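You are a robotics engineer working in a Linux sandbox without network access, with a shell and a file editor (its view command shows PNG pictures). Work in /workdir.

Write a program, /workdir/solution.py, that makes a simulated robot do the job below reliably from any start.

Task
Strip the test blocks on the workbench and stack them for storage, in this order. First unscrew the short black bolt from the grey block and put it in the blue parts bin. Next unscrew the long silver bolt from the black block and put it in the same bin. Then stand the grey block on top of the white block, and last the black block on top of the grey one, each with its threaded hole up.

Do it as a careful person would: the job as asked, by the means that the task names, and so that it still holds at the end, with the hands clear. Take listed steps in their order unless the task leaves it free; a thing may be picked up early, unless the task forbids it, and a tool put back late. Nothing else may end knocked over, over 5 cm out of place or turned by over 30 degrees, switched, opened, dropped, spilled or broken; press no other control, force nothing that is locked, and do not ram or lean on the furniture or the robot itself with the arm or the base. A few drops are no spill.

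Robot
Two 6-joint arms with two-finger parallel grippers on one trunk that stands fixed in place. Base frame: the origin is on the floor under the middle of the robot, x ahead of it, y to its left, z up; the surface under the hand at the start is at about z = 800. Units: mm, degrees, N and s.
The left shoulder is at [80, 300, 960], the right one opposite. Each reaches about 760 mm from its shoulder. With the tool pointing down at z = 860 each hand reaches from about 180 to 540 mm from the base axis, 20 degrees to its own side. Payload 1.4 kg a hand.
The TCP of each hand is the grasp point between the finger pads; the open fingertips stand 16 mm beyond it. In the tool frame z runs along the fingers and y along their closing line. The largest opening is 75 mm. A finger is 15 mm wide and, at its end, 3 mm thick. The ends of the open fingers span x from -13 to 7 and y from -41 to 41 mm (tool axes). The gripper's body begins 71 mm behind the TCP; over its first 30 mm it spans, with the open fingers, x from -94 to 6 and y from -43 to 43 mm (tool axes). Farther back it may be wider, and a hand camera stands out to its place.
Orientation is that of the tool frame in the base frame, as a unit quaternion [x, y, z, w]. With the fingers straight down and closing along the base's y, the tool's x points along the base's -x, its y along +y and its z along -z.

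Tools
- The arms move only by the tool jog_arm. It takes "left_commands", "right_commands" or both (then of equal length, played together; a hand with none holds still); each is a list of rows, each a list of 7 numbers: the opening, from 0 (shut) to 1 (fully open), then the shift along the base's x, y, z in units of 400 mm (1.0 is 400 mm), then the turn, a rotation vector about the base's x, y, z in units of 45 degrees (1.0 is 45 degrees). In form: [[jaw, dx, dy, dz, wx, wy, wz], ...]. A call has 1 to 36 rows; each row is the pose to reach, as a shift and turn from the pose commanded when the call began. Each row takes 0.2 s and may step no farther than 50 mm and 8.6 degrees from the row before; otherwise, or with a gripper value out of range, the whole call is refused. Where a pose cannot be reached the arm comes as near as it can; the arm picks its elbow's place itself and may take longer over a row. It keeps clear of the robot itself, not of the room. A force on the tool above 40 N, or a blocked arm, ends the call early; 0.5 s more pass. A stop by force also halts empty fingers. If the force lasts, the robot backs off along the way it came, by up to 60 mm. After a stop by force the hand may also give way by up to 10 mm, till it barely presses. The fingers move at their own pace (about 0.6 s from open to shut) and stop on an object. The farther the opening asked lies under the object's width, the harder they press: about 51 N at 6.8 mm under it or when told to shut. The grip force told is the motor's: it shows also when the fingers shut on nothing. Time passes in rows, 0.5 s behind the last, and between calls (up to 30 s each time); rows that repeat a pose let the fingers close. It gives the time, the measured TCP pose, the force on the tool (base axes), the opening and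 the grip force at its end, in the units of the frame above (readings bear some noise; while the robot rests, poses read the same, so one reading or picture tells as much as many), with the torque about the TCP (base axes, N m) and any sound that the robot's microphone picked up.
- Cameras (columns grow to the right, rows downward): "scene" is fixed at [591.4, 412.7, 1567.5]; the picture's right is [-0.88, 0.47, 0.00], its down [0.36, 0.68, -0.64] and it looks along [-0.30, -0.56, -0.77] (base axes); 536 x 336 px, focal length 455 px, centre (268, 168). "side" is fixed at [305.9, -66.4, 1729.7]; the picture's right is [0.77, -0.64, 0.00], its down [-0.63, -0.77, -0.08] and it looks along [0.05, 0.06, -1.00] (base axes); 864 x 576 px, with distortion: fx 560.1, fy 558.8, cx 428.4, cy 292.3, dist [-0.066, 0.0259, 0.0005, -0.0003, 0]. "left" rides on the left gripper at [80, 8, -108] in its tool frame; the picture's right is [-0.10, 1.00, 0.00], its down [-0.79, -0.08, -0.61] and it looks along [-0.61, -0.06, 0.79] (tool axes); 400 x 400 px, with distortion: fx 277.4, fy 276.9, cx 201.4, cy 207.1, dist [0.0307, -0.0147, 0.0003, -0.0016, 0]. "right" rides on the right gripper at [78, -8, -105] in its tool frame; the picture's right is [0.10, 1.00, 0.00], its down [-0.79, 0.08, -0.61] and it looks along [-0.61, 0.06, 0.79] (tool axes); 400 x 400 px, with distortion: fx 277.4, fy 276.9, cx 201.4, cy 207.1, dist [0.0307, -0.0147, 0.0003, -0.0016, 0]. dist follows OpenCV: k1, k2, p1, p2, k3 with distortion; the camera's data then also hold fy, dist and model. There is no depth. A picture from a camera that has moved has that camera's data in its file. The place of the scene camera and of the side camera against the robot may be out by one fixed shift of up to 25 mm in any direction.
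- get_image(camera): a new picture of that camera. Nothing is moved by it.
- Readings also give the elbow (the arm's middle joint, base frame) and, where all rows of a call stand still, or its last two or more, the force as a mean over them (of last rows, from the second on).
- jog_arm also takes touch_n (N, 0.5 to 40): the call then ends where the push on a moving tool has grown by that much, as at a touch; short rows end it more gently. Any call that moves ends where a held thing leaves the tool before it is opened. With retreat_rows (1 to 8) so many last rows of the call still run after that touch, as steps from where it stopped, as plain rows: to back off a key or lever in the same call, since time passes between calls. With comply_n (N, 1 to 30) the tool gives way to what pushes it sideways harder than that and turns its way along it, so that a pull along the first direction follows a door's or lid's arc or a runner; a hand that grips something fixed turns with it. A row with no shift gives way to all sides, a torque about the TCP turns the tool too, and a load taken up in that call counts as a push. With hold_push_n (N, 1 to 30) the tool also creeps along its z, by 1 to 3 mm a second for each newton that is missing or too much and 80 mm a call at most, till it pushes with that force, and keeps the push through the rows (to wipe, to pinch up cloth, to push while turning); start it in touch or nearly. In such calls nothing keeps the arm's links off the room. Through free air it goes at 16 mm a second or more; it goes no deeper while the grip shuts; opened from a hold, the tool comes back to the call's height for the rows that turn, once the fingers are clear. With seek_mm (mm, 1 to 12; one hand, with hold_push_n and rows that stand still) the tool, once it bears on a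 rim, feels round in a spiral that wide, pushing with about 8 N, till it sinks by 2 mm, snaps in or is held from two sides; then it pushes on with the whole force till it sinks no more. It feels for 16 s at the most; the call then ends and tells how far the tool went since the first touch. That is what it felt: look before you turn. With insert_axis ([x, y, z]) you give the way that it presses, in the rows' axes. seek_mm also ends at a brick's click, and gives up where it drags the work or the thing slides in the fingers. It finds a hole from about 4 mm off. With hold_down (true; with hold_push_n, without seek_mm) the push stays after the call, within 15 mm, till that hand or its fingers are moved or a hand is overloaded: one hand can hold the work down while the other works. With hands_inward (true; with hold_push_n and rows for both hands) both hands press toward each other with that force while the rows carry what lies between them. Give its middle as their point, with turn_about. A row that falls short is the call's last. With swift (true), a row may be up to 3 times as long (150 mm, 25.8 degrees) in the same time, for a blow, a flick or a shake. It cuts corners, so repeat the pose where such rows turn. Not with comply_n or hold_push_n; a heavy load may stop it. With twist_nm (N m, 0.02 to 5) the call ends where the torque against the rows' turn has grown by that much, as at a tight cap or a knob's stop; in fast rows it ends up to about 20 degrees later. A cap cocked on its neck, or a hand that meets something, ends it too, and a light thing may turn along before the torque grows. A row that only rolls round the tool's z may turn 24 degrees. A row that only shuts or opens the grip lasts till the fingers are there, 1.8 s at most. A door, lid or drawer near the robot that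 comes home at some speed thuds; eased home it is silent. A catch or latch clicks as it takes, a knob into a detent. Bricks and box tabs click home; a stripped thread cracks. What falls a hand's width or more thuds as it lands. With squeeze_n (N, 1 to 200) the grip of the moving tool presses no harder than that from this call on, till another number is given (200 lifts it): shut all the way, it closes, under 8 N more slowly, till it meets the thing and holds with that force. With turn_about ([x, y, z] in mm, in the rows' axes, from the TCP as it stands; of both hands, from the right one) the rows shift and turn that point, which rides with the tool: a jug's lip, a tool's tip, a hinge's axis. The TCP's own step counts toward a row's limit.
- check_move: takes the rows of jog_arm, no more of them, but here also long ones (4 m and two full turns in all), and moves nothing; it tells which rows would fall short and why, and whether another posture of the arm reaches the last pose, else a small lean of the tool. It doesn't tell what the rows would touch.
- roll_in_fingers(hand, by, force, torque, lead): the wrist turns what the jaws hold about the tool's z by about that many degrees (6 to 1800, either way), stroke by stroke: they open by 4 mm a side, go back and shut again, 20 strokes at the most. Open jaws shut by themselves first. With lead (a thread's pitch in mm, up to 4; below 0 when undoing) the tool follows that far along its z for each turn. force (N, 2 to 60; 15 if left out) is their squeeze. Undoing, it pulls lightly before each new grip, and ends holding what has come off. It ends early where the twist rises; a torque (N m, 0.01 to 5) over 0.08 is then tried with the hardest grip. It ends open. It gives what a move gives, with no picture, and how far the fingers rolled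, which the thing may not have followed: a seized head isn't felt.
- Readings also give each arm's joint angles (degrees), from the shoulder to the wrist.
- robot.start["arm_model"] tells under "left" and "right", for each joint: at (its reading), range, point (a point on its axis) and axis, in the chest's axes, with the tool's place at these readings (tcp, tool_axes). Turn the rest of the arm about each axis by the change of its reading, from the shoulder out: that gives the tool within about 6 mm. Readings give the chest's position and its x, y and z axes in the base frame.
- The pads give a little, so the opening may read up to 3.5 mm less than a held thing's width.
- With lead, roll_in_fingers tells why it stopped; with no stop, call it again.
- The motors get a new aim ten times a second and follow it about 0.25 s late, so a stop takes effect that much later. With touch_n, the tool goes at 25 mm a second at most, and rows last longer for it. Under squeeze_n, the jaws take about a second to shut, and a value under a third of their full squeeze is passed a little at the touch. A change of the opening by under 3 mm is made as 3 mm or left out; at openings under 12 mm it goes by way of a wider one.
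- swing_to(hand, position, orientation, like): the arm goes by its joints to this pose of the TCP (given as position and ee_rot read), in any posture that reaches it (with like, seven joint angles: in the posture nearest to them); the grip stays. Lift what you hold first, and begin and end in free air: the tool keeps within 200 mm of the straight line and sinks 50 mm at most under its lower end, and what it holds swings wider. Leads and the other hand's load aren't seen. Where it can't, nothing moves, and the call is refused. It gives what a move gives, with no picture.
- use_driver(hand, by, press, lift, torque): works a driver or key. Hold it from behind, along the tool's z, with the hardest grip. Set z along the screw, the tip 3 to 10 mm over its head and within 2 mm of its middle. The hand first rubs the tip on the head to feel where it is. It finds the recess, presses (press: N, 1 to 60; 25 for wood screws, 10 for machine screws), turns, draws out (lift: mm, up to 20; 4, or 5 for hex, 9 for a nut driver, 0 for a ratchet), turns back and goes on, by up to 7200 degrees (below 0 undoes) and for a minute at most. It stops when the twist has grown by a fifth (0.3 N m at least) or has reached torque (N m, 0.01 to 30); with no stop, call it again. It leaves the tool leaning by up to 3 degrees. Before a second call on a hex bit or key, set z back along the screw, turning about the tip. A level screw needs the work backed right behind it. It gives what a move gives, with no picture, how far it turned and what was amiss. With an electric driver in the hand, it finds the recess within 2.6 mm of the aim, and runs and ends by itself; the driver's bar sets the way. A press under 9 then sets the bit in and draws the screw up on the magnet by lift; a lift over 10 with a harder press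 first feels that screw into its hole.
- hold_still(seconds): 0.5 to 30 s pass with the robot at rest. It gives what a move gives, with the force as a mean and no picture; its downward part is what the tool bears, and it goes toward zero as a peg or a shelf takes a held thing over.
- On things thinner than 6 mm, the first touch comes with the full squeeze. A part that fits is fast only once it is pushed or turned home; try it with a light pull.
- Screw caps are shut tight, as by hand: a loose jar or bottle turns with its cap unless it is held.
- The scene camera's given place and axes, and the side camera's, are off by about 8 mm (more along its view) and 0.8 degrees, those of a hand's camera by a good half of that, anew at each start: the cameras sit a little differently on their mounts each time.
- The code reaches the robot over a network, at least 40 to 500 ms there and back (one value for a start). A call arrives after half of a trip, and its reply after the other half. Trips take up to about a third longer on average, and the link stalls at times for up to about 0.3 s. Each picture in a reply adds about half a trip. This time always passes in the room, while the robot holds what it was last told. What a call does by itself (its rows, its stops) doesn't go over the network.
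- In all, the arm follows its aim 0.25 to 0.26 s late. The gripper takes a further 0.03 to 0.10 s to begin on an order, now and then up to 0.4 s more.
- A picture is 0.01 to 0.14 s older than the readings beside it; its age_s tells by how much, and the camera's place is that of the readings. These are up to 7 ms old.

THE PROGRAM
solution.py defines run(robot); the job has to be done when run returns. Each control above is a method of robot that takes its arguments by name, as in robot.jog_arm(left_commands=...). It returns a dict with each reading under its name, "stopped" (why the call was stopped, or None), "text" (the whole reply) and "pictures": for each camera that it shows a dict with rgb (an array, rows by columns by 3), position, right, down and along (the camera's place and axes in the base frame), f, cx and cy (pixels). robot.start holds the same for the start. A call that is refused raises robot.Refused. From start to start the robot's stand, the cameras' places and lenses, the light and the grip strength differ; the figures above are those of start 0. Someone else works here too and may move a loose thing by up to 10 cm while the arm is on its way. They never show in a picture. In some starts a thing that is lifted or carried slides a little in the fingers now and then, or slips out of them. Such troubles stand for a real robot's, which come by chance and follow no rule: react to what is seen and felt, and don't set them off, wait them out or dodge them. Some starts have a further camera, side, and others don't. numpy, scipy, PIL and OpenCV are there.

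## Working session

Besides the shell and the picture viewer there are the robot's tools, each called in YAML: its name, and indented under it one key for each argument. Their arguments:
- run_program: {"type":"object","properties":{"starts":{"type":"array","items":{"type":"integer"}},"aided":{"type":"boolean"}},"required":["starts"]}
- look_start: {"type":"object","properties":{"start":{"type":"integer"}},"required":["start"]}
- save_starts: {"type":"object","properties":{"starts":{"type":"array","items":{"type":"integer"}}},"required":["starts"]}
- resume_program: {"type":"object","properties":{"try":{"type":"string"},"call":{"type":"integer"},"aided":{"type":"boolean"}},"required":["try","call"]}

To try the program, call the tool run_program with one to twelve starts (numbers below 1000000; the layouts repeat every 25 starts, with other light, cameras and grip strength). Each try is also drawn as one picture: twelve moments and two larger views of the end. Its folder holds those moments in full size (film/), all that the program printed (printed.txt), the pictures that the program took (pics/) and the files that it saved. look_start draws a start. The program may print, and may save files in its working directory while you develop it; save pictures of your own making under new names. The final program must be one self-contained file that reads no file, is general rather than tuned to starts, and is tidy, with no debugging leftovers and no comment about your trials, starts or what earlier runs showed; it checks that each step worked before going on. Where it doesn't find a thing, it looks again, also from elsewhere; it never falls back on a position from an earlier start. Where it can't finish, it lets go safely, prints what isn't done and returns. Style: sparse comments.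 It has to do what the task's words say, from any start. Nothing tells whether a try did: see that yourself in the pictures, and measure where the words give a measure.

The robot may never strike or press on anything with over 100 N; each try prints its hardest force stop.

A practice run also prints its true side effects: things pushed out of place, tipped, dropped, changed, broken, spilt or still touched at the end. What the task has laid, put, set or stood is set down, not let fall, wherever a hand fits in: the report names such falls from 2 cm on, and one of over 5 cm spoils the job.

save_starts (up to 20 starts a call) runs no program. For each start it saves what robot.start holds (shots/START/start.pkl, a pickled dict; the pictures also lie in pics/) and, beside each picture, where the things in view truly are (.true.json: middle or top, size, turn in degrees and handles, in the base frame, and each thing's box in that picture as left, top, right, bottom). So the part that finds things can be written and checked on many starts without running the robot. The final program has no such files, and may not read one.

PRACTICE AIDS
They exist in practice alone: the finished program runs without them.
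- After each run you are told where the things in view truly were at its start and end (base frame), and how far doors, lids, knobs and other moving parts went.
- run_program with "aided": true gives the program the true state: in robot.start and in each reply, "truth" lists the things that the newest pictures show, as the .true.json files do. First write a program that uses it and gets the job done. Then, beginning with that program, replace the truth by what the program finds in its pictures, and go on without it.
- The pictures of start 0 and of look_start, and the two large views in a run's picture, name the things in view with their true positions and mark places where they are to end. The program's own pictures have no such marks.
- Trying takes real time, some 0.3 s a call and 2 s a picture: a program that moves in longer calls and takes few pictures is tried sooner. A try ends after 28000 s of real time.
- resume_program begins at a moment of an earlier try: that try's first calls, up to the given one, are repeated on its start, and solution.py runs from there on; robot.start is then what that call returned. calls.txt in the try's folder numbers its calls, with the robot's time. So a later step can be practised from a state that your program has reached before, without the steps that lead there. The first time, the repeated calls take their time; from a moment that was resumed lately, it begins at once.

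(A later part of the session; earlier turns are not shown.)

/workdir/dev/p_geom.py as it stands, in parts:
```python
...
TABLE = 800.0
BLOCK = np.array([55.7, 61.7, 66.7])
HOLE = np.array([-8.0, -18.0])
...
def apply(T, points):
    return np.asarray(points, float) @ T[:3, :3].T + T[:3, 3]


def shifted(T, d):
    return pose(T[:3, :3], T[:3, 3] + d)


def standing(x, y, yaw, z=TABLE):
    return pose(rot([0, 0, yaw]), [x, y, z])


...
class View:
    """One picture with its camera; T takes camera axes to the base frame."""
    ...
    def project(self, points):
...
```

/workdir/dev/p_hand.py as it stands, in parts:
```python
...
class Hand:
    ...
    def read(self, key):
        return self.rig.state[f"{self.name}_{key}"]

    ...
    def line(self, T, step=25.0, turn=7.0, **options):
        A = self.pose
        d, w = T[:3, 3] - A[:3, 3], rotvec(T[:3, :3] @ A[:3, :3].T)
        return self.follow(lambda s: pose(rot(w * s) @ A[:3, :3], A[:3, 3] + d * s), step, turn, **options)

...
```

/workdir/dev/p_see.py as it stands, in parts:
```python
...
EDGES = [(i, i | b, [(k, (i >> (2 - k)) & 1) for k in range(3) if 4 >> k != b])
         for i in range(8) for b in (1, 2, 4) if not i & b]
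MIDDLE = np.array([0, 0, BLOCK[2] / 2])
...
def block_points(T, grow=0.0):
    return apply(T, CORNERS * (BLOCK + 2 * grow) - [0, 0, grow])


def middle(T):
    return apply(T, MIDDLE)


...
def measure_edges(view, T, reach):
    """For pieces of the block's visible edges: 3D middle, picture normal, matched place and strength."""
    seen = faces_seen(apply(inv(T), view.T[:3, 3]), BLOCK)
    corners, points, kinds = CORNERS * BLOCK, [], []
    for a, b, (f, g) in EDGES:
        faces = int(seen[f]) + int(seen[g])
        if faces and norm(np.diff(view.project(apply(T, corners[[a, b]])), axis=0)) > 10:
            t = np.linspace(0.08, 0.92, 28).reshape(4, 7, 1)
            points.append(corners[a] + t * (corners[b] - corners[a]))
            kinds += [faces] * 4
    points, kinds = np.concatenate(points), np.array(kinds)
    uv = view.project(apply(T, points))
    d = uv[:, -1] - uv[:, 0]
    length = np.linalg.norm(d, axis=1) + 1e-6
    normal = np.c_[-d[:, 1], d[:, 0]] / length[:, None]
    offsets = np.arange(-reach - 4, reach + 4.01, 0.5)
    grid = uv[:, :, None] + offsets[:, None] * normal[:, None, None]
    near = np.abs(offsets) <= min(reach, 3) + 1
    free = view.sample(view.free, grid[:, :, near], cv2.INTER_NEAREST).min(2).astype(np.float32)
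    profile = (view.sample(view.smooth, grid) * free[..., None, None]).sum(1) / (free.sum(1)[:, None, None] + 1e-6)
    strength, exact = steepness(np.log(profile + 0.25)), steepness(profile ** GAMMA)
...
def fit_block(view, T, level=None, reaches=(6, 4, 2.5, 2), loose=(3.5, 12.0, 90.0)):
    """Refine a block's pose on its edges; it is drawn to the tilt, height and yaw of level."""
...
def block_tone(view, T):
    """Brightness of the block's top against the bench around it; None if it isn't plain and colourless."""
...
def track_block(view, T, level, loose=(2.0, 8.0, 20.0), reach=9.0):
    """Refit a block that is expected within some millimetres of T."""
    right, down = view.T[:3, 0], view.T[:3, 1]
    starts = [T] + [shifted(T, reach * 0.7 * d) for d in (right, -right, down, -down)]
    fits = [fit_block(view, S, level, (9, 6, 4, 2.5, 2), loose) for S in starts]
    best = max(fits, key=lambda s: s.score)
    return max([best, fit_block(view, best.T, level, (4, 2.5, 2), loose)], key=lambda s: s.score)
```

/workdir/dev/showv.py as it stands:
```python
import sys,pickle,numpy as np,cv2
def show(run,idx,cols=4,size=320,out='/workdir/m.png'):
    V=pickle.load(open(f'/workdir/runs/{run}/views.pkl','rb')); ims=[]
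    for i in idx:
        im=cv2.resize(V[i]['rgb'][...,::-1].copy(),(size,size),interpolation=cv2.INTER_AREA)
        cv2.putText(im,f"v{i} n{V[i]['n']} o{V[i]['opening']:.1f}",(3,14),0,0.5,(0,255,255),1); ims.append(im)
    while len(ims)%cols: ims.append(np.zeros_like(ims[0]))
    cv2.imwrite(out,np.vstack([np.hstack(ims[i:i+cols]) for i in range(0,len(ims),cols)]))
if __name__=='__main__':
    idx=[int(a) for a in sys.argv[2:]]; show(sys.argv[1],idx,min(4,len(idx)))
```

```bash
cd /workdir; cat > dev/nt.sh <<'E'
#!/bin/bash
# nt.sh run [from to]: notes without the routine lines
grep -v "follow\|\] go \|stroke\|CHECKPOINT\|mount\|drops" /workdir/runs/$1/notes.txt | awk -v a=${2:-0} -v b=${3:-99999} '{n=substr($1,2)+0; if(n>=a&&n<=b||substr($1,1,1)!="[")print}' | cut -c1-${4:-170}
E
chmod +x dev/nt.sh; dev/nt.sh 013_start2 16 | grep -v "track\|elect"
```

```text
[17 32s v4] spot grey 35 [429.9  40.3 799.8] -0.74 [-0.1  1.6] s 0.74 1.00 0.69 0.32
[17 32s v4] shift grey left 40.20 [365. -30. 800.] -0.53 26.58 55.70
[32 47s v7] pick grey 55.70 55.90 test[430,50,834]y-90t0 short[422,33,870]y-90t0
[34 50s v7] TRUTH test[431,51,860]y-90t1 short[423,33,896]y-90t1
[35 50s v8] held [ 2.1 -1.8 -0. ] [1.  1.1 2.5] s 0.59 0.65 test[431,51,861]y-90t1 short[423,33,897]y-90t1
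[36 52s v8] TRUTH test[369,-22,866]y-88t2 short[361,-41,901]y-88t2
[37 52s v9] held [-0.5  0.8 -2.9] [-1.3 -0.1 -1.5] s 0.67 0.65 test[369,-22,866]y-88t2 short[361,-41,901]y-88t2
[41 56s v9] TRUTH test[364,-24,839]y-90t1 short[357,-42,875]y-90t1
[51 74s v10] spot grey 35 [368.1  -9.  802.1] 1.24 [-1.6 -2.8] s 0.78 1.00 0.63 0.26
[51 74s v10] spot white 35 [555.  191.7 812.1] 0.06 [-4.1 -2.8] s 0.59 1.00 1.09 0.18
[142 309s v29] pull 8 [0.1 0.1 8. ] 0.38 0.66 [ 0.3 -1.6] 9.90 [3.8, 4.0, -2.2] test[366,-27,841]y-83t2 short[362,-44,887]y101t2
[157 332s v32] pull 8 [ 0.7  0.4 12.4] 13.18 0.56 [-0.7  0.6] 9.90 [-4.8, -5.2, -1.5] test[369,-25,834]y-83t0 short[363,-41,897]y-78t1
[158 334s v32] TRUTH short[363,-42,904]y-78t2
[159 334s v33] pull 20 [ 0.4 -0.7 19.7] 22.54 0.64 [-0.4 -2.1] 9.90 [-2.1, -2.2, -1.7] test[369,-25,834]y-83t0 short[363,-42,904]y-78t2
[160 335s v33] drop [ 5.  0. 33.] 30.00 0
[161 341s v33] TRUTH short[554,-60,925]y147t30
[162 341s v34] bin [591.5 -43.9 809.8] 0.47 [-2.1 -1.2] 0.90 0.88
[163 343s v34] TRUTH short[576,-51,881]y146t32
[166 345s v35] bin [589.8 -43.5 808.9] 0.69 [-1.8 -1.7] 0.84 0.82
[167 346s v35] TRUTH short[589,-48,846]y146t32
[173 352s v35] TRUTH short[596,-48,819]y146t31
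[177 356s v35] release True short[600,-46,817]y146t33 parts[591,-49,838]y-90t0
[178 358s v35] TRUTH short[597,-37,808]y-112t85
[182 364s v37] spot black 35 [ 437.7 -140.8  802.3] 0.95 [-2.3 -2. ] s 0.88 1.00 0.19 0.86
[182 364s v37] spot white 35 [558.6 185.6 812.4] 0.72 [-4.3 -2.5] s 0.57 1.00 1.16 0.23
[270 590s v58] pull 8 [1.2 0.7 7.5] 0.45 0.67 [ 0.3 -2.4] 11.20 [-1.6, -1.5, -4.8] test[424,-168,841]y-113t2 long[412,-181,897]y40t2
[283 611s v61] pull 8 [-0.3  0.7  7.3] 0.29 0.66 [ 0.8 -1.6] 11.20 [-2.0, -1.0, -5.2] test[423,-168,842]y-110t2 long[412,-182,898]y-140t2
[286 618s v61] TRUTH test[416,-171,834]y-115t0 long[401,-183,890]y-145t0
[296 631s v65] pull 8 [-0.5 -0.7  7.6] 7.85 0.65 [-1.4 -2.8] 11.30 [0.1, -0.1, -2.3] test[416,-172,834]y-114t0 long[405,-177,900]y36t2
[298 633s v66] pull 20 [ 0.2 -1.1 20. ] 20.49 0.65 [-1.7 -2.6] 11.30 [0.6, -0.4, -2.4] test[416,-172,834]y-114t0 long[405,-177,912]y36t2
[299 634s v66] drop [-24.5   0.   61.4] 30.00 12
[300 639s v66] TRUTH long[541,-49,949]y-77t28
[301 639s v67] bin [592.5 -38.5 810.3] 0.83 [-2.5 -1.5] 0.86 0.93
[302 641s v67] TRUTH long[554,-44,889]y-77t29
[304 642s v68] bin [591.8 -42.7 810. ] 0.65 [-1.7 -1.7] 0.86 0.94
[306 645s v68] TRUTH long[572,-48,865]y-78t30
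[313 652s v68] TRUTH long[581,-45,841]y-78t30
[313 652s v68] release False short[589,-46,808]y-105t84 parts[591,-50,838]y-90t0 long[581,-45,841]y-78t30
[314 653s v68] TRUTH long[575,-11,807]y-88t87
[319 663s v70] spot white 35 [554.8 163.  799.2] -0.82 [-2.3  1.3] s 0.78 1.00 1.17 0.18
[321 666s v71] spot grey 35 [365.6 -37.5 799.7] 5.81 [2.1 2.6] s 0.68 1.00 0.68 0.22
[321 666s v71] stack plan 42.40 left 25.00 61.70 -0.84
[337 682s v74] pick grey 61.70 61.80 test[369,-26,834]y-83t0
[340 684s v75] held [-0.8  0.1  0.5] [ 0.3 -0.5  0.2] s 0.80 0.66 test[368,-27,861]y-83t0
[341 688s v75] TRUTH test[494,70,874]y-90t2
[342 689s v75] TRUTH test[496,72,919]y-90t2
[344 692s v75] TRUTH test[533,169,954]y-89t1
[345 692s v76] held [0.1 0.1 0. ] [ 0.2  0.2 -0.1] s 0.84 0.66 test[533,169,955]y-89t1 test[550,170,834]y-90t0
[346 694s v76] TRUTH test[547,167,923]y-90t0
[350 696s v77] held [ 0.2 -0.1 -0.2] [ 0.  -0.   0.1] s 0.81 0.66 test[551,169,913]y-90t1 test[550,170,834]y-90t0
[362 710s v78] spot grey 35 [550.2 169.5 880.1] 89.41 [-3.   0.4] s 0.68 1.00 0.71 0.02
[362 710s v78] spot grey 140 [550.2 169.5 880.1] 89.41 [-3.   0.4] s 0.68 1.00 0.71 0.02
[362 710s v78] spot grey 140 [676.1 136.5 882. ] 89.33 [-4.1  1.4] s 0.48 1.00 0.24 0.32
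[362 710s v78] spot grey 140 [481.3 175.  883.1] 89.79 [-0.2  2.1] s 0.44 0.45 0.95 0.26
[362 710s v78] spot grey 140 [599.  163.4 872.3] -4.47 [-4.1  2.5] s 0.42 1.00 1.07 0.06
[364 712s v79] spot grey 35 [549.5 169.3 880.7] 88.96 [-3.5  0.4] s 0.72 1.00 0.70 0.01
[364 712s v79] spot grey 140 [549.5 169.3 880.7] 88.96 [-3.5  0.4] s 0.72 1.00 0.70 0.01
[364 712s v79] spot grey 140 [690.3 133.7 868.5] -5.74 [0.  3.6] s 0.45 1.00 0.24 0.38
[366 714s v80] spot grey 35 [547.8 166.2 882.4] 88.83 [-3.4  0.4] s 0.72 1.00 0.70 0.02
[366 714s v80] spot grey 140 [547.8 166.2 882.4] 88.83 [-3.4  0.4] s 0.72 1.00 0.70 0.02
[366 714s v80] spot grey 140 [687.6 127.5 861.8] 169.37 [7.8 5.6] s 0.42 1.00 0.34 0.26
[366 714s v80] TROUBLE cannot find the grey block 
[374 736s v82] TROUBLE the black block cannot be brought within reach 
[382 794s v84] TROUBLE the black block cannot be brought within reach 
[416 969s v93] spot grey 35 [548.3 164.4 876.9] -2.82 [-2.7  5.4] s 0.69 1.00 0.70 0.26
[418 972s v94] spot black 35 [ 414.1 -184.8  807. ] -25.63 [-0.2  4.2] s 0.88 1.00 0.18 0.70
[418 972s v94] stack plan 41.20 left 35.00 61.70 -2.96
[433 986s v97] pick black 61.70 61.80 test[416,-173,834]y-114t0
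[435 988s v97] TRUTH test[416,-174,860]y-114t1
[436 988s v98] held [2.8 0.1 2.8] [-0.4  2.6 -0.2] s 0.66 0.70 test[416,-174,860]y-114t1
[437 994s v98] TRUTH test[479,79,870]y-93t2
[438 996s v98] TRUTH test[488,78,1003]y-93t4
[440 999s v98] TRUTH test[512,178,1017]y-92t7
[441 999s v99] held [ 0.2 -0.1  1.8] [-0.2  2.2  0.4] s 0.74 0.65 test[554,169,901]y-89t4 test[512,178,1017]y-92t7 test[550,170,834]y-90t0
[442 1001s v99] TRUTH test[547,174,990]y-92t10
[446 1004s v100] held [ 0.3  0.3 -0.3] [ 0.5  0.  -0.4] s 0.69 0.73 test[554,169,901]y-89t4 test[549,172,976]y-92t9 test[550,170,834]y-90t0
[457 1016s v101] spot black 35 [561.7 162.6 936. ] -1.84 [-8.3  2. ] s 0.77 1.00 0.23 0.79
[457 1016s v101] stacked 
[458 1019s v101] real time 788.52
```

```bash
cd /workdir; dev/nt.sh 013_start4 16 400 | grep  "TROUBLE\|pull\|release\|held\|shift"; dev/nt.sh 013_start4 400 | grep -v "elect"
```

```text
[17 39s v4] shift grey left 42.32 [380. -45. 800.] 1.09 29.02 55.70
[36 61s v8] held [ 2.4 -1.5 -0.9] [ 0.5 -0.4  1. ] s 0.72 0.65 test[431,-1,864]y-90t0 short[424,-18,900]y-90t0
[38 63s v9] held [ 0.6 -0.6  1.5] [1.  1.8 1.4] s 0.65 0.66 test[387,-30,859]y-90t2 short[379,-49,894]y-90t2
[85 169s v17] TROUBLE the grey block is not where it was test[388,-36,834]y-85t0 short[382,-54,873]y-83t0
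[115 236s v24] TROUBLE the grey block is not where it was test[389,-36,834]y-84t0 short[383,-54,873]y96t0
[154 324s v33] TROUBLE the grey block is not where it was test[390,-38,834]y-86t0 short[383,-56,875]y96t0
[229 510s v49] pull 8 [-0.5  3.7  8.1] 0.11 0.65 [4.4 2.6] 9.70 [1.9, 2.1, -4.0] test[379,-46,841]y-80t1 short[376,-64,887]y96t1
[245 538s v53] pull 8 [0.5 4.3 7.7] 7.30 0.73 [2.4 4.5] 10.20 [-1.4, -1.1, -1.0] test[382,-43,834]y-85t0 short[377,-58,888]y-84t1
[248 542s v54] pull 20 [ 1.9  2.1 21.3] 22.53 0.67 [2.4 4.3] 10.20 [0.0, 0.1, -1.7] test[382,-43,834]y-85t0 short[378,-60,901]y-84t0
[266 570s v56] release True short[602,-102,817]y144t33 parts[591,-99,838]y-90t0
[363 834s v77] pull 8 [0.7 2.2 6.9] 0.23 0.79 [5.1 3.2] 10.40 [-3.4, -0.8, -5.4] test[420,-205,840]y-111t2 long[408,-218,896]y72t1
[380 862s v81] pull 8 [4.6 3.4 9.4] 7.90 0.74 [4.3 2.6] 10.40 [4.7, 1.1, 0.9] test[422,-207,834]y-111t0 long[414,-216,900]y-107t0
[384 867s v82] pull 20 [ 1.9  0.7 19.8] 20.16 0.75 [4.2 2.6] 10.40 [-0.2, 0.7, -1.1] test[422,-207,834]y-111t0 long[411,-217,909]y-107t1
[402 893s v84] TRUTH long[561,-101,829]y148t21
[404 896s v84] release True short[595,-101,807]y-170t84 parts[591,-100,838]y-90t0 long[561,-101,827]y148t22
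[405 898s v84] TRUTH long[568,-100,807]y180t87
[410 909s v86] spot white 35 [561.3 104.4 805.2] 2.13 [-3.6  3.6] s 0.76 1.00 1.18 0.27
[412 912s v87] spot grey 35 [380.  -66.8 803. ] 7.08 [1.2 4.7] s 0.70 1.00 0.71 0.19
[412 912s v87] stack plan 41.80 left 30.00 61.70 2.02
[414 916s v88] track grey [0.1 1.3 1.8] 0.62 [-3.1  5.2] s 0.93 1.00
[418 920s v89] track grey [2.5 5.2 0.1] 0.32 [-3.7  4.9] s 0.93 1.00
[421 924s v89] TROUBLE the left hand is held up test[387,-43,834]y-86t0
[442 1011s v94] spot white 35 [561.2 105.1 805.6] 2.22 [-3.8  3.5] s 0.78 1.00 1.18 0.23
[444 1014s v95] spot grey 35 [375.  -56.6 801.9] 11.66 [1.  4.7] s 0.66 1.00 0.69 0.18
[444 1014s v95] stack plan 41.80 left 30.00 61.70 2.10
[446 1019s v96] track grey [-0.1  2.3  1.9] 1.02 [-3.3  4.9] s 0.92 1.00
[451 1024s v97] track grey [2.1 4.8 0.2] 0.06 [-3.7  4.8] s 0.91 1.00
[454 1027s v98] track grey [-0.5  2.7  0.5] -0.32 [-3.3  5.1] s 0.83 0.90
[457 1032s v98] pick grey 61.70 61.70 test[377,-33,834]y-80t0
[459 1035s v98] TRUTH test[376,-35,859]y-80t1
[460 1035s v99] held [-1.2 -0.2  1. ] [1.2 2.5 1.7] s 0.62 0.60 test[376,-35,860]y-80t1
[461 1038s v99] TRUTH test[465,55,862]y-88t5
[462 1039s v99] TRUTH test[470,53,926]y-88t2
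[464 1042s v99] TRUTH test[525,115,959]y-87t3
[465 1042s v100] held [-0.2  0.7 -0.9] [-1.2  2.3 -1.6] s 0.75 0.60 test[525,115,959]y-87t3 test[550,120,834]y-90t0
[465 1042s v100] track white [0.3 0.6 0. ] 0.28 [-3.5  4.3] s 0.58 0.55
[466 1045s v100] TRUTH test[548,116,912]y-89t3
[468 1046s v101] held [-0.6 -0.   1.7] [ 0.3 -2.2  0.3] s 0.67 0.60 test[550,117,910]y-89t3 test[550,120,834]y-90t0
[468 1046s v101] track white [-3.3  3.3 -0.2] -0.68 [-2.2  4.2] s 0.64 0.44
[479 1061s v102] spot grey 35 [566.5 106.4 874.2] 1.77 [-6.   2.8] s 0.71 1.00 0.73 0.21
[479 1061s v102] stacked test[554,118,901]y-90t4 test[550,120,834]y-90t0
[481 1063s v103] spot grey 35 [562.1 107.2 871.3] 2.89 [-2.6  1.8] s 0.59 1.00 0.73 0.20
[483 1067s v104] spot black 35 [ 417.6 -231.4  816.1] -19.84 [0.5 5.5] s 0.81 1.00 0.17 0.57
[483 1067s v104] stack plan 39.40 left 50.00 61.70 2.85
[485 1070s v105] track black [-2.   2.  -1.1] 0.40 [-0.9  6.8] s 0.87 1.00
[490 1075s v106] track black [-0.1  4.4 -0.8] -0.58 [1.6 5.9] s 0.82 1.00
[493 1078s v107] track black [ 1.   3.  -0.6] 0.70 [1.7 5.6] s 0.96 0.94
[495 1082s v107] pick black 61.70 61.80 test[421,-208,834]y-111t0
[499 1086s v108] held [-1.7  0.7  4.4] [ 0.2 -0.3  0.1] s 0.76 0.74 test[421,-208,855]y-111t1
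[500 1092s v108] TRUTH test[506,14,891]y-89t4
[501 1094s v108] TRUTH test[511,15,974]y-89t5
[503 1097s v108] TRUTH test[519,112,1000]y-88t3
[504 1097s v109] held [ 3.8  0.7 -3.3] [-2.6  0.2 -2.8] s 0.85 0.74 test[554,118,901]y-90t4 test[519,112,1000]y-88t3 test[550,120,834]y-90t0
[504 1097s v109] track grey [-0.6 -1.3  4.4] -0.51 [-3.9  3.7] s 0.70 0.48
[505 1099s v109] TRUTH test[550,116,990]y-92t3
[507 1100s v110] held [-3.7  0.3  3.1] [ 0.9 -0.1  0.9] s 0.65 0.74 test[554,118,901]y-90t4 test[553,114,980]y-93t3 test[550,120,834]y-90t0
[507 1100s v110] track grey [ 0.1  1.4 -0.3] -0.55 [-4.7  4.2] s 0.66 0.36
[515 1111s v110] TRUTH test[541,117,966]y-91t8
[518 1116s v111] spot black 35 [555.2 105.5 942.9] 0.72 [-11.2   4.4] s 0.76 1.00 0.21 0.72
[518 1116s v111] stacked 
[519 1120s v111] real time 788.71
```

```bash
cd /workdir; python - <<'E'
import pickle,cv2,numpy as np
for r in ('011_start2','011_start3','013_start2','013_start4'):
    V=pickle.load(open(f'runs/{r}/views.pkl','rb'))
    print(r,[ {k:v for k,v in t.items() if k in('centre','yaw','tilt','size')} for t in V[-1]['truth'] if t['name'][:4]=='test'])
print([t for t in V[-1]['truth'] if t['name'][:4]=='test'][0])
ims=[]
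def crop(v,c,r): return cv2.resize(v['rgb'][c[1]-r:c[1]+r,c[0]-r:c[0]+r,::-1],(420,420),interpolation=cv2.INTER_CUBIC)
g=lambda im:(255*(im/255.)**0.7).astype('u1')
ims=[g(crop(V[111],(200,170),110)),g(crop(V[102],(200,170),100)),g(crop(V[89],(200,170),100)),g(crop(V[99],(200,200),130)),g(crop(V[86],(200,170),80)),g(crop(V[108],(200,200),130))]
cv2.imwrite('m.png',np.vstack([np.hstack(ims[:3]),np.hstack(ims[3:])]))
E
```

```text
011_start2 [{'centre': [548.0, 169.0, 900.0], 'size': [62.0, 56.0, 67.0], 'yaw': -89.0, 'tilt': 4}, {'centre': [430.0, -137.0, 834.0], 'size': [62.0, 56.0, 67.0], 'yaw': -72.0, 'tilt': 0}, {'centre': [550.0, 170.0, 834.0], 'size': [62.0, 56.0, 67.0], 'yaw': -90.0, 'tilt': 0}]
011_start3 [{'centre': [503.0, 117.0, 901.0], 'size': [62.0, 56.0, 67.0], 'yaw': -91.0, 'tilt': 4}, {'centre': [496.0, 116.0, 967.0], 'size': [62.0, 56.0, 67.0], 'yaw': -90.0, 'tilt': 8}, {'centre': [500.0, 120.0, 834.0], 'size': [62.0, 56.0, 67.0], 'yaw': -90.0, 'tilt': 0}]
013_start2 [{'centre': [554.0, 169.0, 901.0], 'size': [62.0, 56.0, 67.0], 'yaw': -89.0, 'tilt': 4}, {'centre': [553.0, 167.0, 968.0], 'size': [62.0, 56.0, 67.0], 'yaw': -91.0, 'tilt': 8}, {'centre': [550.0, 170.0, 834.0], 'size': [62.0, 56.0, 67.0], 'yaw': -90.0, 'tilt': 0}]
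013_start4 [{'centre': [553.0, 118.0, 901.0], 'size': [62.0, 56.0, 67.0], 'yaw': -90.0, 'tilt': 4}, {'centre': [541.0, 117.0, 966.0], 'size': [62.0, 56.0, 67.0], 'yaw': -91.0, 'tilt': 8}, {'centre': [550.0, 120.0, 834.0], 'size': [62.0, 56.0, 67.0], 'yaw': -90.0, 'tilt': 0}]
{'name': 'test block', 'centre': [553.0, 118.0, 901.0], 'size': [62.0, 56.0, 67.0], 'yaw': -90.0, 'tilt': 4, 'foot_top_z': [865.0, 936.0]}
```

View /workdir/m.png

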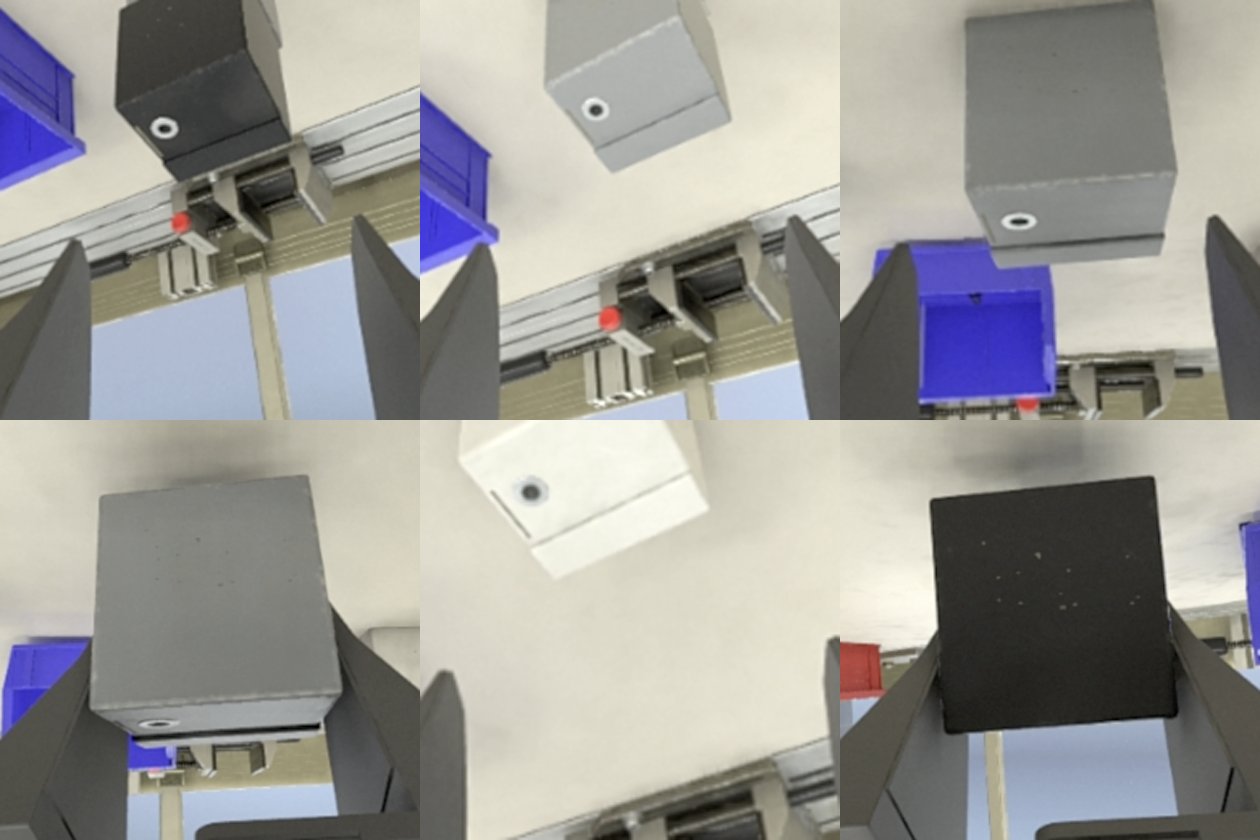

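```bash
cd /workdir; dev/nt.sh 013_start2 367 416 330| grep  "elect" | sed 's/  */ /g' | head -12; grep -B3 TROUBLE runs/013_start4/notes.txt | grep -v "go \|--" | cut -c1-150 | head -12; python dev/showv.py 013_start4 16 17 24 33
```

```text
[374 736s v82] elect white
[374 736s v82] elect grey 0.19[801 9 867]y76 0.02[731 -17 867]y22 0.06[561 151 800]y1 0.02[239 152 800]y0 0.06[561 151 867]y1 0.02[252 154 867]y91 0.06[550 192 800]y0 0.09[554 180 867]y1
[374 736s v82] elect black 0.43[ 414 -185 800]y-26 0.46[ 424 -158 800]y-22 0.10[ 427 -190 800]y-24 0.06[ 432 -154 933]y-114 0.09[ 417 -165 800]y-24 0.03[ 316 -217 933]y88 0.02[ 474 -187 933]y-24 0.00[ 321 -160 933]y87
[374 736s v82] elect bin 0.42[587 -63 800]y0 0.43[596 -31 800]y1 0.08[598 -65 800]y0 0.08[596 -43 800]y0
[382 794s v84] elect white
[382 794s v84] elect grey 0.18[799 62 867]y178 0.05[738 -16 867]y-59 0.06[561 151 800]y1 0.01[241 152 800]y0 0.06[561 151 867]y2 0.00[248 105 867]y-91 0.06[550 191 800]y0 0.09[554 180 867]y1
[382 794s v84] elect black 0.42[ 414 -185 800]y-26 0.11[624 82 933]y-107 0.42[ 424 -158 800]y-23 0.10[ 427 -190 800]y-24 0.06[ 433 -154 933]y-114 0.09[ 417 -165 800]y-24 0.03[ 316 -217 933]y88 0.01[ 450 -181 933]y-114
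[382 794s v84] elect bin 0.43[588 -63 800]y0 0.43[596 -31 800]y1 0.08[598 -65 800]y0 0.08[596 -43 800]y0
[390 852s v86] elect white
[390 852s v86] elect grey 0.07[561 151 800]y1 0.02[235 155 800]y91 0.00[238 106 800]y-4 0.06[561 151 867]y1 0.02[250 154 867]y91 0.00[255 102 867]y1 0.06[550 191 800]y0 0.09[554 181 867]y1
[390 852s v86] elect black 0.42[ 413 -185 800]y-26 0.42[ 425 -157 800]y-22 0.10[ 427 -190 800]y-24 0.07[ 432 -154 933]y-114 0.09[ 417 -165 800]y-24 0.02[ 450 -181 933]y-114 0.02[ 314 -214 933]y87 0.01[ 322 -165 933]y90
[390 852s v86] elect bin 0.42[587 -63 800]y0 0.43[597 -31 800]y1 0.08[598 -65 800]y0 0.08[596 -44 800]y0
[80 153s v16] follow grey [ 0.2 -1.5  0.1] 0.14 [4.9 1.6] s 0.46 0.88
[82 158s v16] stroke 3 [-2.3 -4.4  3.9] 10.10 19.92 2.74 test[389,-33,834]y-87t0 short[383,-51,872]y94t0
[85 169s v17] follow grey [-0.4 -3.2 -0.8] 1.06 [4.7 1.4] s 0.45 0.88
[85 169s v17] TROUBLE the grey block is not where it was test[388,-36,834]y-85t0 short[382,-54,873]y-83t0
[109 219s v23] follow grey [0.1 3.  1. ] 0.15 [4.8 3.1] s 0.56 0.84
[112 225s v23] stroke 0 [-2.3  1.9 -4.3] 10.00 20.55 4.40 test[389,-35,834]y-85t0 short[383,-53,873]y-87t0
[115 236s v24] follow grey [ 3.  -1.7 -0.3] -0.04 [3.7 3.3] s 0.44 0.84
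[115 236s v24] TROUBLE the grey block is not where it was test[389,-36,834]y-84t0 short[383,-54,873]y96t0
[149 308s v32] follow grey [ 1.9  0.8 -1.9] 1.48 [3.5 1.7] s 0.54 0.93
[151 313s v32] stroke 1 [0.4 0.3 2.1] 9.80 21.83 6.98 test[390,-35,834]y-83t0 short[385,-54,874]y-87t0
[154 324s v33] follow grey [-0.2 -4.   1.2] -2.84 [3.3 3.3] s 0.41 0.84
[154 324s v33] TROUBLE the grey block is not where it was test[390,-38,834]y-86t0 short[383,-56,875]y96t0
```

View /workdir/m.png

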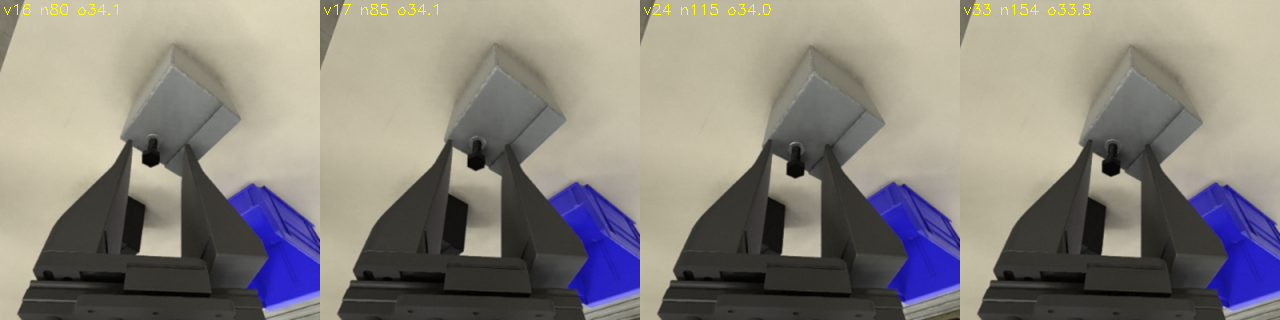

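```bash
cd /workdir/dev; cat > ds.py <<'E'
import pickle,numpy as np,cv2
from p_see import *
def mkview(d):
    T=d['T']; K=d['K']
    v=View(dict(rgb=d['rgb'],f=K[0,0],fy=K[1,1],cx=K[0,2],cy=K[1,2],dist=d['dist'],right=T[:3,0],down=T[:3,1],along=T[:3,2],position=T[:3,3]))
    v.free=np.unpackbits(d['free'])[:v.h*v.w].reshape(v.h,v.w).copy(); v.tool=d['tool']; return v
def views(run): return pickle.load(open(f'/workdir/runs/{run}/views.pkl','rb'))
def tpose(t): return standing(t['centre'][0],t['centre'][1],t['yaw']+90,t['centre'][2]-33.6)
def draw(v,Ts,size=400):
    im=cv2.resize(v.rgb.astype('u1')[...,::-1].copy(),(v.w*2,v.h*2))
    for T in Ts:
        uv=v.project(block_points(T))*2+0.5
        for a,b,_ in EDGES: cv2.line(im,tuple(np.round(uv[a]*16).astype(int)),tuple(np.round(uv[b]*16).astype(int)),(0,255,0),1,cv2.LINE_AA,4)
        cv2.circle(im,tuple(np.round(v.project(apply(T,[*HOLE,65]))*2).astype(int)),3,(0,0,255),1)
    return cv2.resize(im,(size,size*v.h//v.w),interpolation=cv2.INTER_AREA)
def sheet(ims,cols=4,out='/workdir/m.png'):
    ims=list(ims)
    while len(ims)%cols: ims.append(np.zeros_like(ims[0]))
    cv2.imwrite(out,np.vstack([np.hstack(ims[i:i+cols]) for i in range(0,len(ims),cols)]))
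E
cat > t12.py <<'E'
from ds import *
import itertools,sys
out=[]
for run in sys.argv[1:]:
  V=views(run)
  for i,d in enumerate(V):
    if d['opening']<40 and i%4: continue
    v=mkview(d)
    for t in d['truth']:
        if t['name']!='test block': continue
        T=tpose(t); c=apply(inv(v.T),middle(T))
        if not 0<c[2]<330 or np.abs(c[:2]/c[2]).max()>0.5: continue
        r,dn=v.T[:3,0],v.T[:3,1]
        best=max((fit_block(v,shifted(T,a*r+b*dn),T,(9,6,4),(4,15,10)) for a,b in itertools.product((-18,-9,0,9,18),repeat=2)),key=lambda s:s.score)
        s=track_block(v,best.T,T,(4,15,10))
        if s.shown>0.5: out.append((run,i,s.T,s.score,s.shown,block_tone(v,s.T),c[2],t))
pickle.dump(out,open(f'ds_{sys.argv[1]}.pkl','wb')); print(len(out))
E
(python t12.py 011_start2 013_start4 & python t12.py 011_start3 013_start2; wait) 2>&1 | tail
```

```text
82
84
```

```bash
cd /workdir/dev; python - <<'E'
s=open('p_see.py').read()
s=s.replace('''    points, kinds = np.concatenate(points), np.array(kinds)
''','''    points, kinds = np.concatenate(points), np.array(kinds)
    points[..., 2] -= STEP[1] * points[..., 2] / BLOCK[2] * (points[:, 3:4, 0] < STEP[0])
''')
open('p_see.py','w').write(s)
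s=open('p_geom.py').read()
s=s.replace("HOLE = ","STEP = np.array([11.0, 2.5])  # the top is lower by the second number on the hole's side of this x\nHOLE = ",1)
open('p_geom.py','w').write(s)
E
cat > t13.py <<'E'
from ds import *
import glob
D=[d for f in sorted(glob.glob('ds_011*.pkl')) for d in pickle.load(open(f,'rb'))]
VV={r:views(r) for r in {d[0] for d in D}}
D=[(mkview(VV[d[0]][d[1]]),)+d for d in D if d[3]>0.4 and d[6]<260]
del VV
print(len(D))
def ev(b,st):
    BLOCK[:]=b; STEP[:]=st; MIDDLE[2]=b[2]/2
    return np.array([fit_block(d[0],d[3],d[3],(4,2.5,2),(6,30,10)).score for d in D])
base=[55.7,61.7,66.7]
for b,st in [(base,(11,0)),(base,(11,2.5)),([55.7,61.7,67.5],(11,2.5)),([55.7,61.7,68.3],(11,2.5)),([55.7,61.7,67.5],(11,3.3)),([55.7,61.7,67.5],(11,1.7)),([55.7,61.7,67.5],(15,2.5)),([55.7,61.7,67.5],(3,2.5)),([56.3,61.7,67.5],(11,2.5)),([55.1,61.7,67.5],(11,2.5))]:
    s=ev(b,st); print(b,st,s.mean().round(3),np.percentile(s,[3,10,50]).round(2))
E
python t13.py
```

```text
146
[55.7, 61.7, 66.7] (11, 0) 0.739 [0.51 0.58 0.74]
[55.7, 61.7, 66.7] (11, 2.5) 0.78 [0.51 0.6  0.81]
[55.7, 61.7, 67.5] (11, 2.5) 0.779 [0.5 0.6 0.8]
[55.7, 61.7, 68.3] (11, 2.5) 0.767 [0.5  0.59 0.8 ]
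[55.7, 61.7, 67.5] (11, 3.3) 0.776 [0.5 0.6 0.8]
[55.7, 61.7, 67.5] (11, 1.7) 0.77 [0.51 0.59 0.8 ]
[55.7, 61.7, 67.5] (15, 2.5) 0.779 [0.5 0.6 0.8]
[55.7, 61.7, 67.5] (3, 2.5) 0.759 [0.5  0.58 0.78]
[56.3, 61.7, 67.5] (11, 2.5) 0.771 [0.5  0.59 0.79]
[55.1, 61.7, 67.5] (11, 2.5) 0.776 [0.51 0.6  0.79]
```

```bash
cd /workdir/dev; sed -i 's/BLOCK = np.array(\[55.7, 61.7, 66.7\])/BLOCK = np.array([55.7, 61.7, 67.0])/; s/STEP = np.array(\[11.0, 2.5\])/STEP = np.array([12.0, 2.6])/' p_geom.py; cat > t14.py <<'E'
from ds import *
import glob
D=[d for f in sorted(glob.glob('ds_011*.pkl')) for d in pickle.load(open(f,'rb'))]
VV={r:views(r) for r in {d[0] for d in D}}
R=[]
for d in D:
    v=mkview(VV[d[0]][d[1]]); s=track_block(v,d[2],d[2],(4,15,10)); R.append((s.score,d,s))
R.sort(key=lambda r:r[0]); ims=[]
print([round(r[0],2) for r in R[:30]])
for sc,d,s in R[:12]:
    v=mkview(VV[d[0]][d[1]]); pts,n,tg,clear,w,wh=measure_edges(v,s.T,2)
    uv=v.project(apply(s.T,pts)); r=((uv-tg)*n).sum(1)
    c=v.project(middle(s.T)); R_=int(v.K[0,0]*55/d[6]); k=320/(2*R_)
    M=np.array([[k,0,160-k*c[0]],[0,k,160-k*c[1]]]); im=cv2.warpAffine(v.rgb.astype('u1')[...,::-1].copy(),M,(320,320),flags=cv2.INTER_CUBIC)
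    for p,cl,rr,ww in zip(uv,clear,r,w):
        q=tuple(np.round(M@[*p,1]).astype(int))
        if ww>0: cv2.circle(im,q,2,(0,255,0) if cl>.6 and abs(rr)<.8 else (255,0,0) if cl<=.6 else (0,0,255),-1)
    cv2.putText(im,f"{d[0]} v{d[1]} {sc:.2f}",(3,14),0,0.5,(0,255,255),1); ims.append(im)
sheet(ims)
E
python t14.py
```

```text
[np.float64(0.42), np.float64(0.46), np.float64(0.49), np.float64(0.49), np.float64(0.52), np.float64(0.52), np.float64(0.53), np.float64(0.54), np.float64(0.54), np.float64(0.56), np.float64(0.58), np.float64(0.59), np.float64(0.59), np.float64(0.59), np.float64(0.6), np.float64(0.6), np.float64(0.6), np.float64(0.61), np.float64(0.62), np.float64(0.62), np.float64(0.62), np.float64(0.64), np.float64(0.64), np.float64(0.65), np.float64(0.66), np.float64(0.67), np.float64(0.67), np.float64(0.67), np.float64(0.67), np.float64(0.68)]
```

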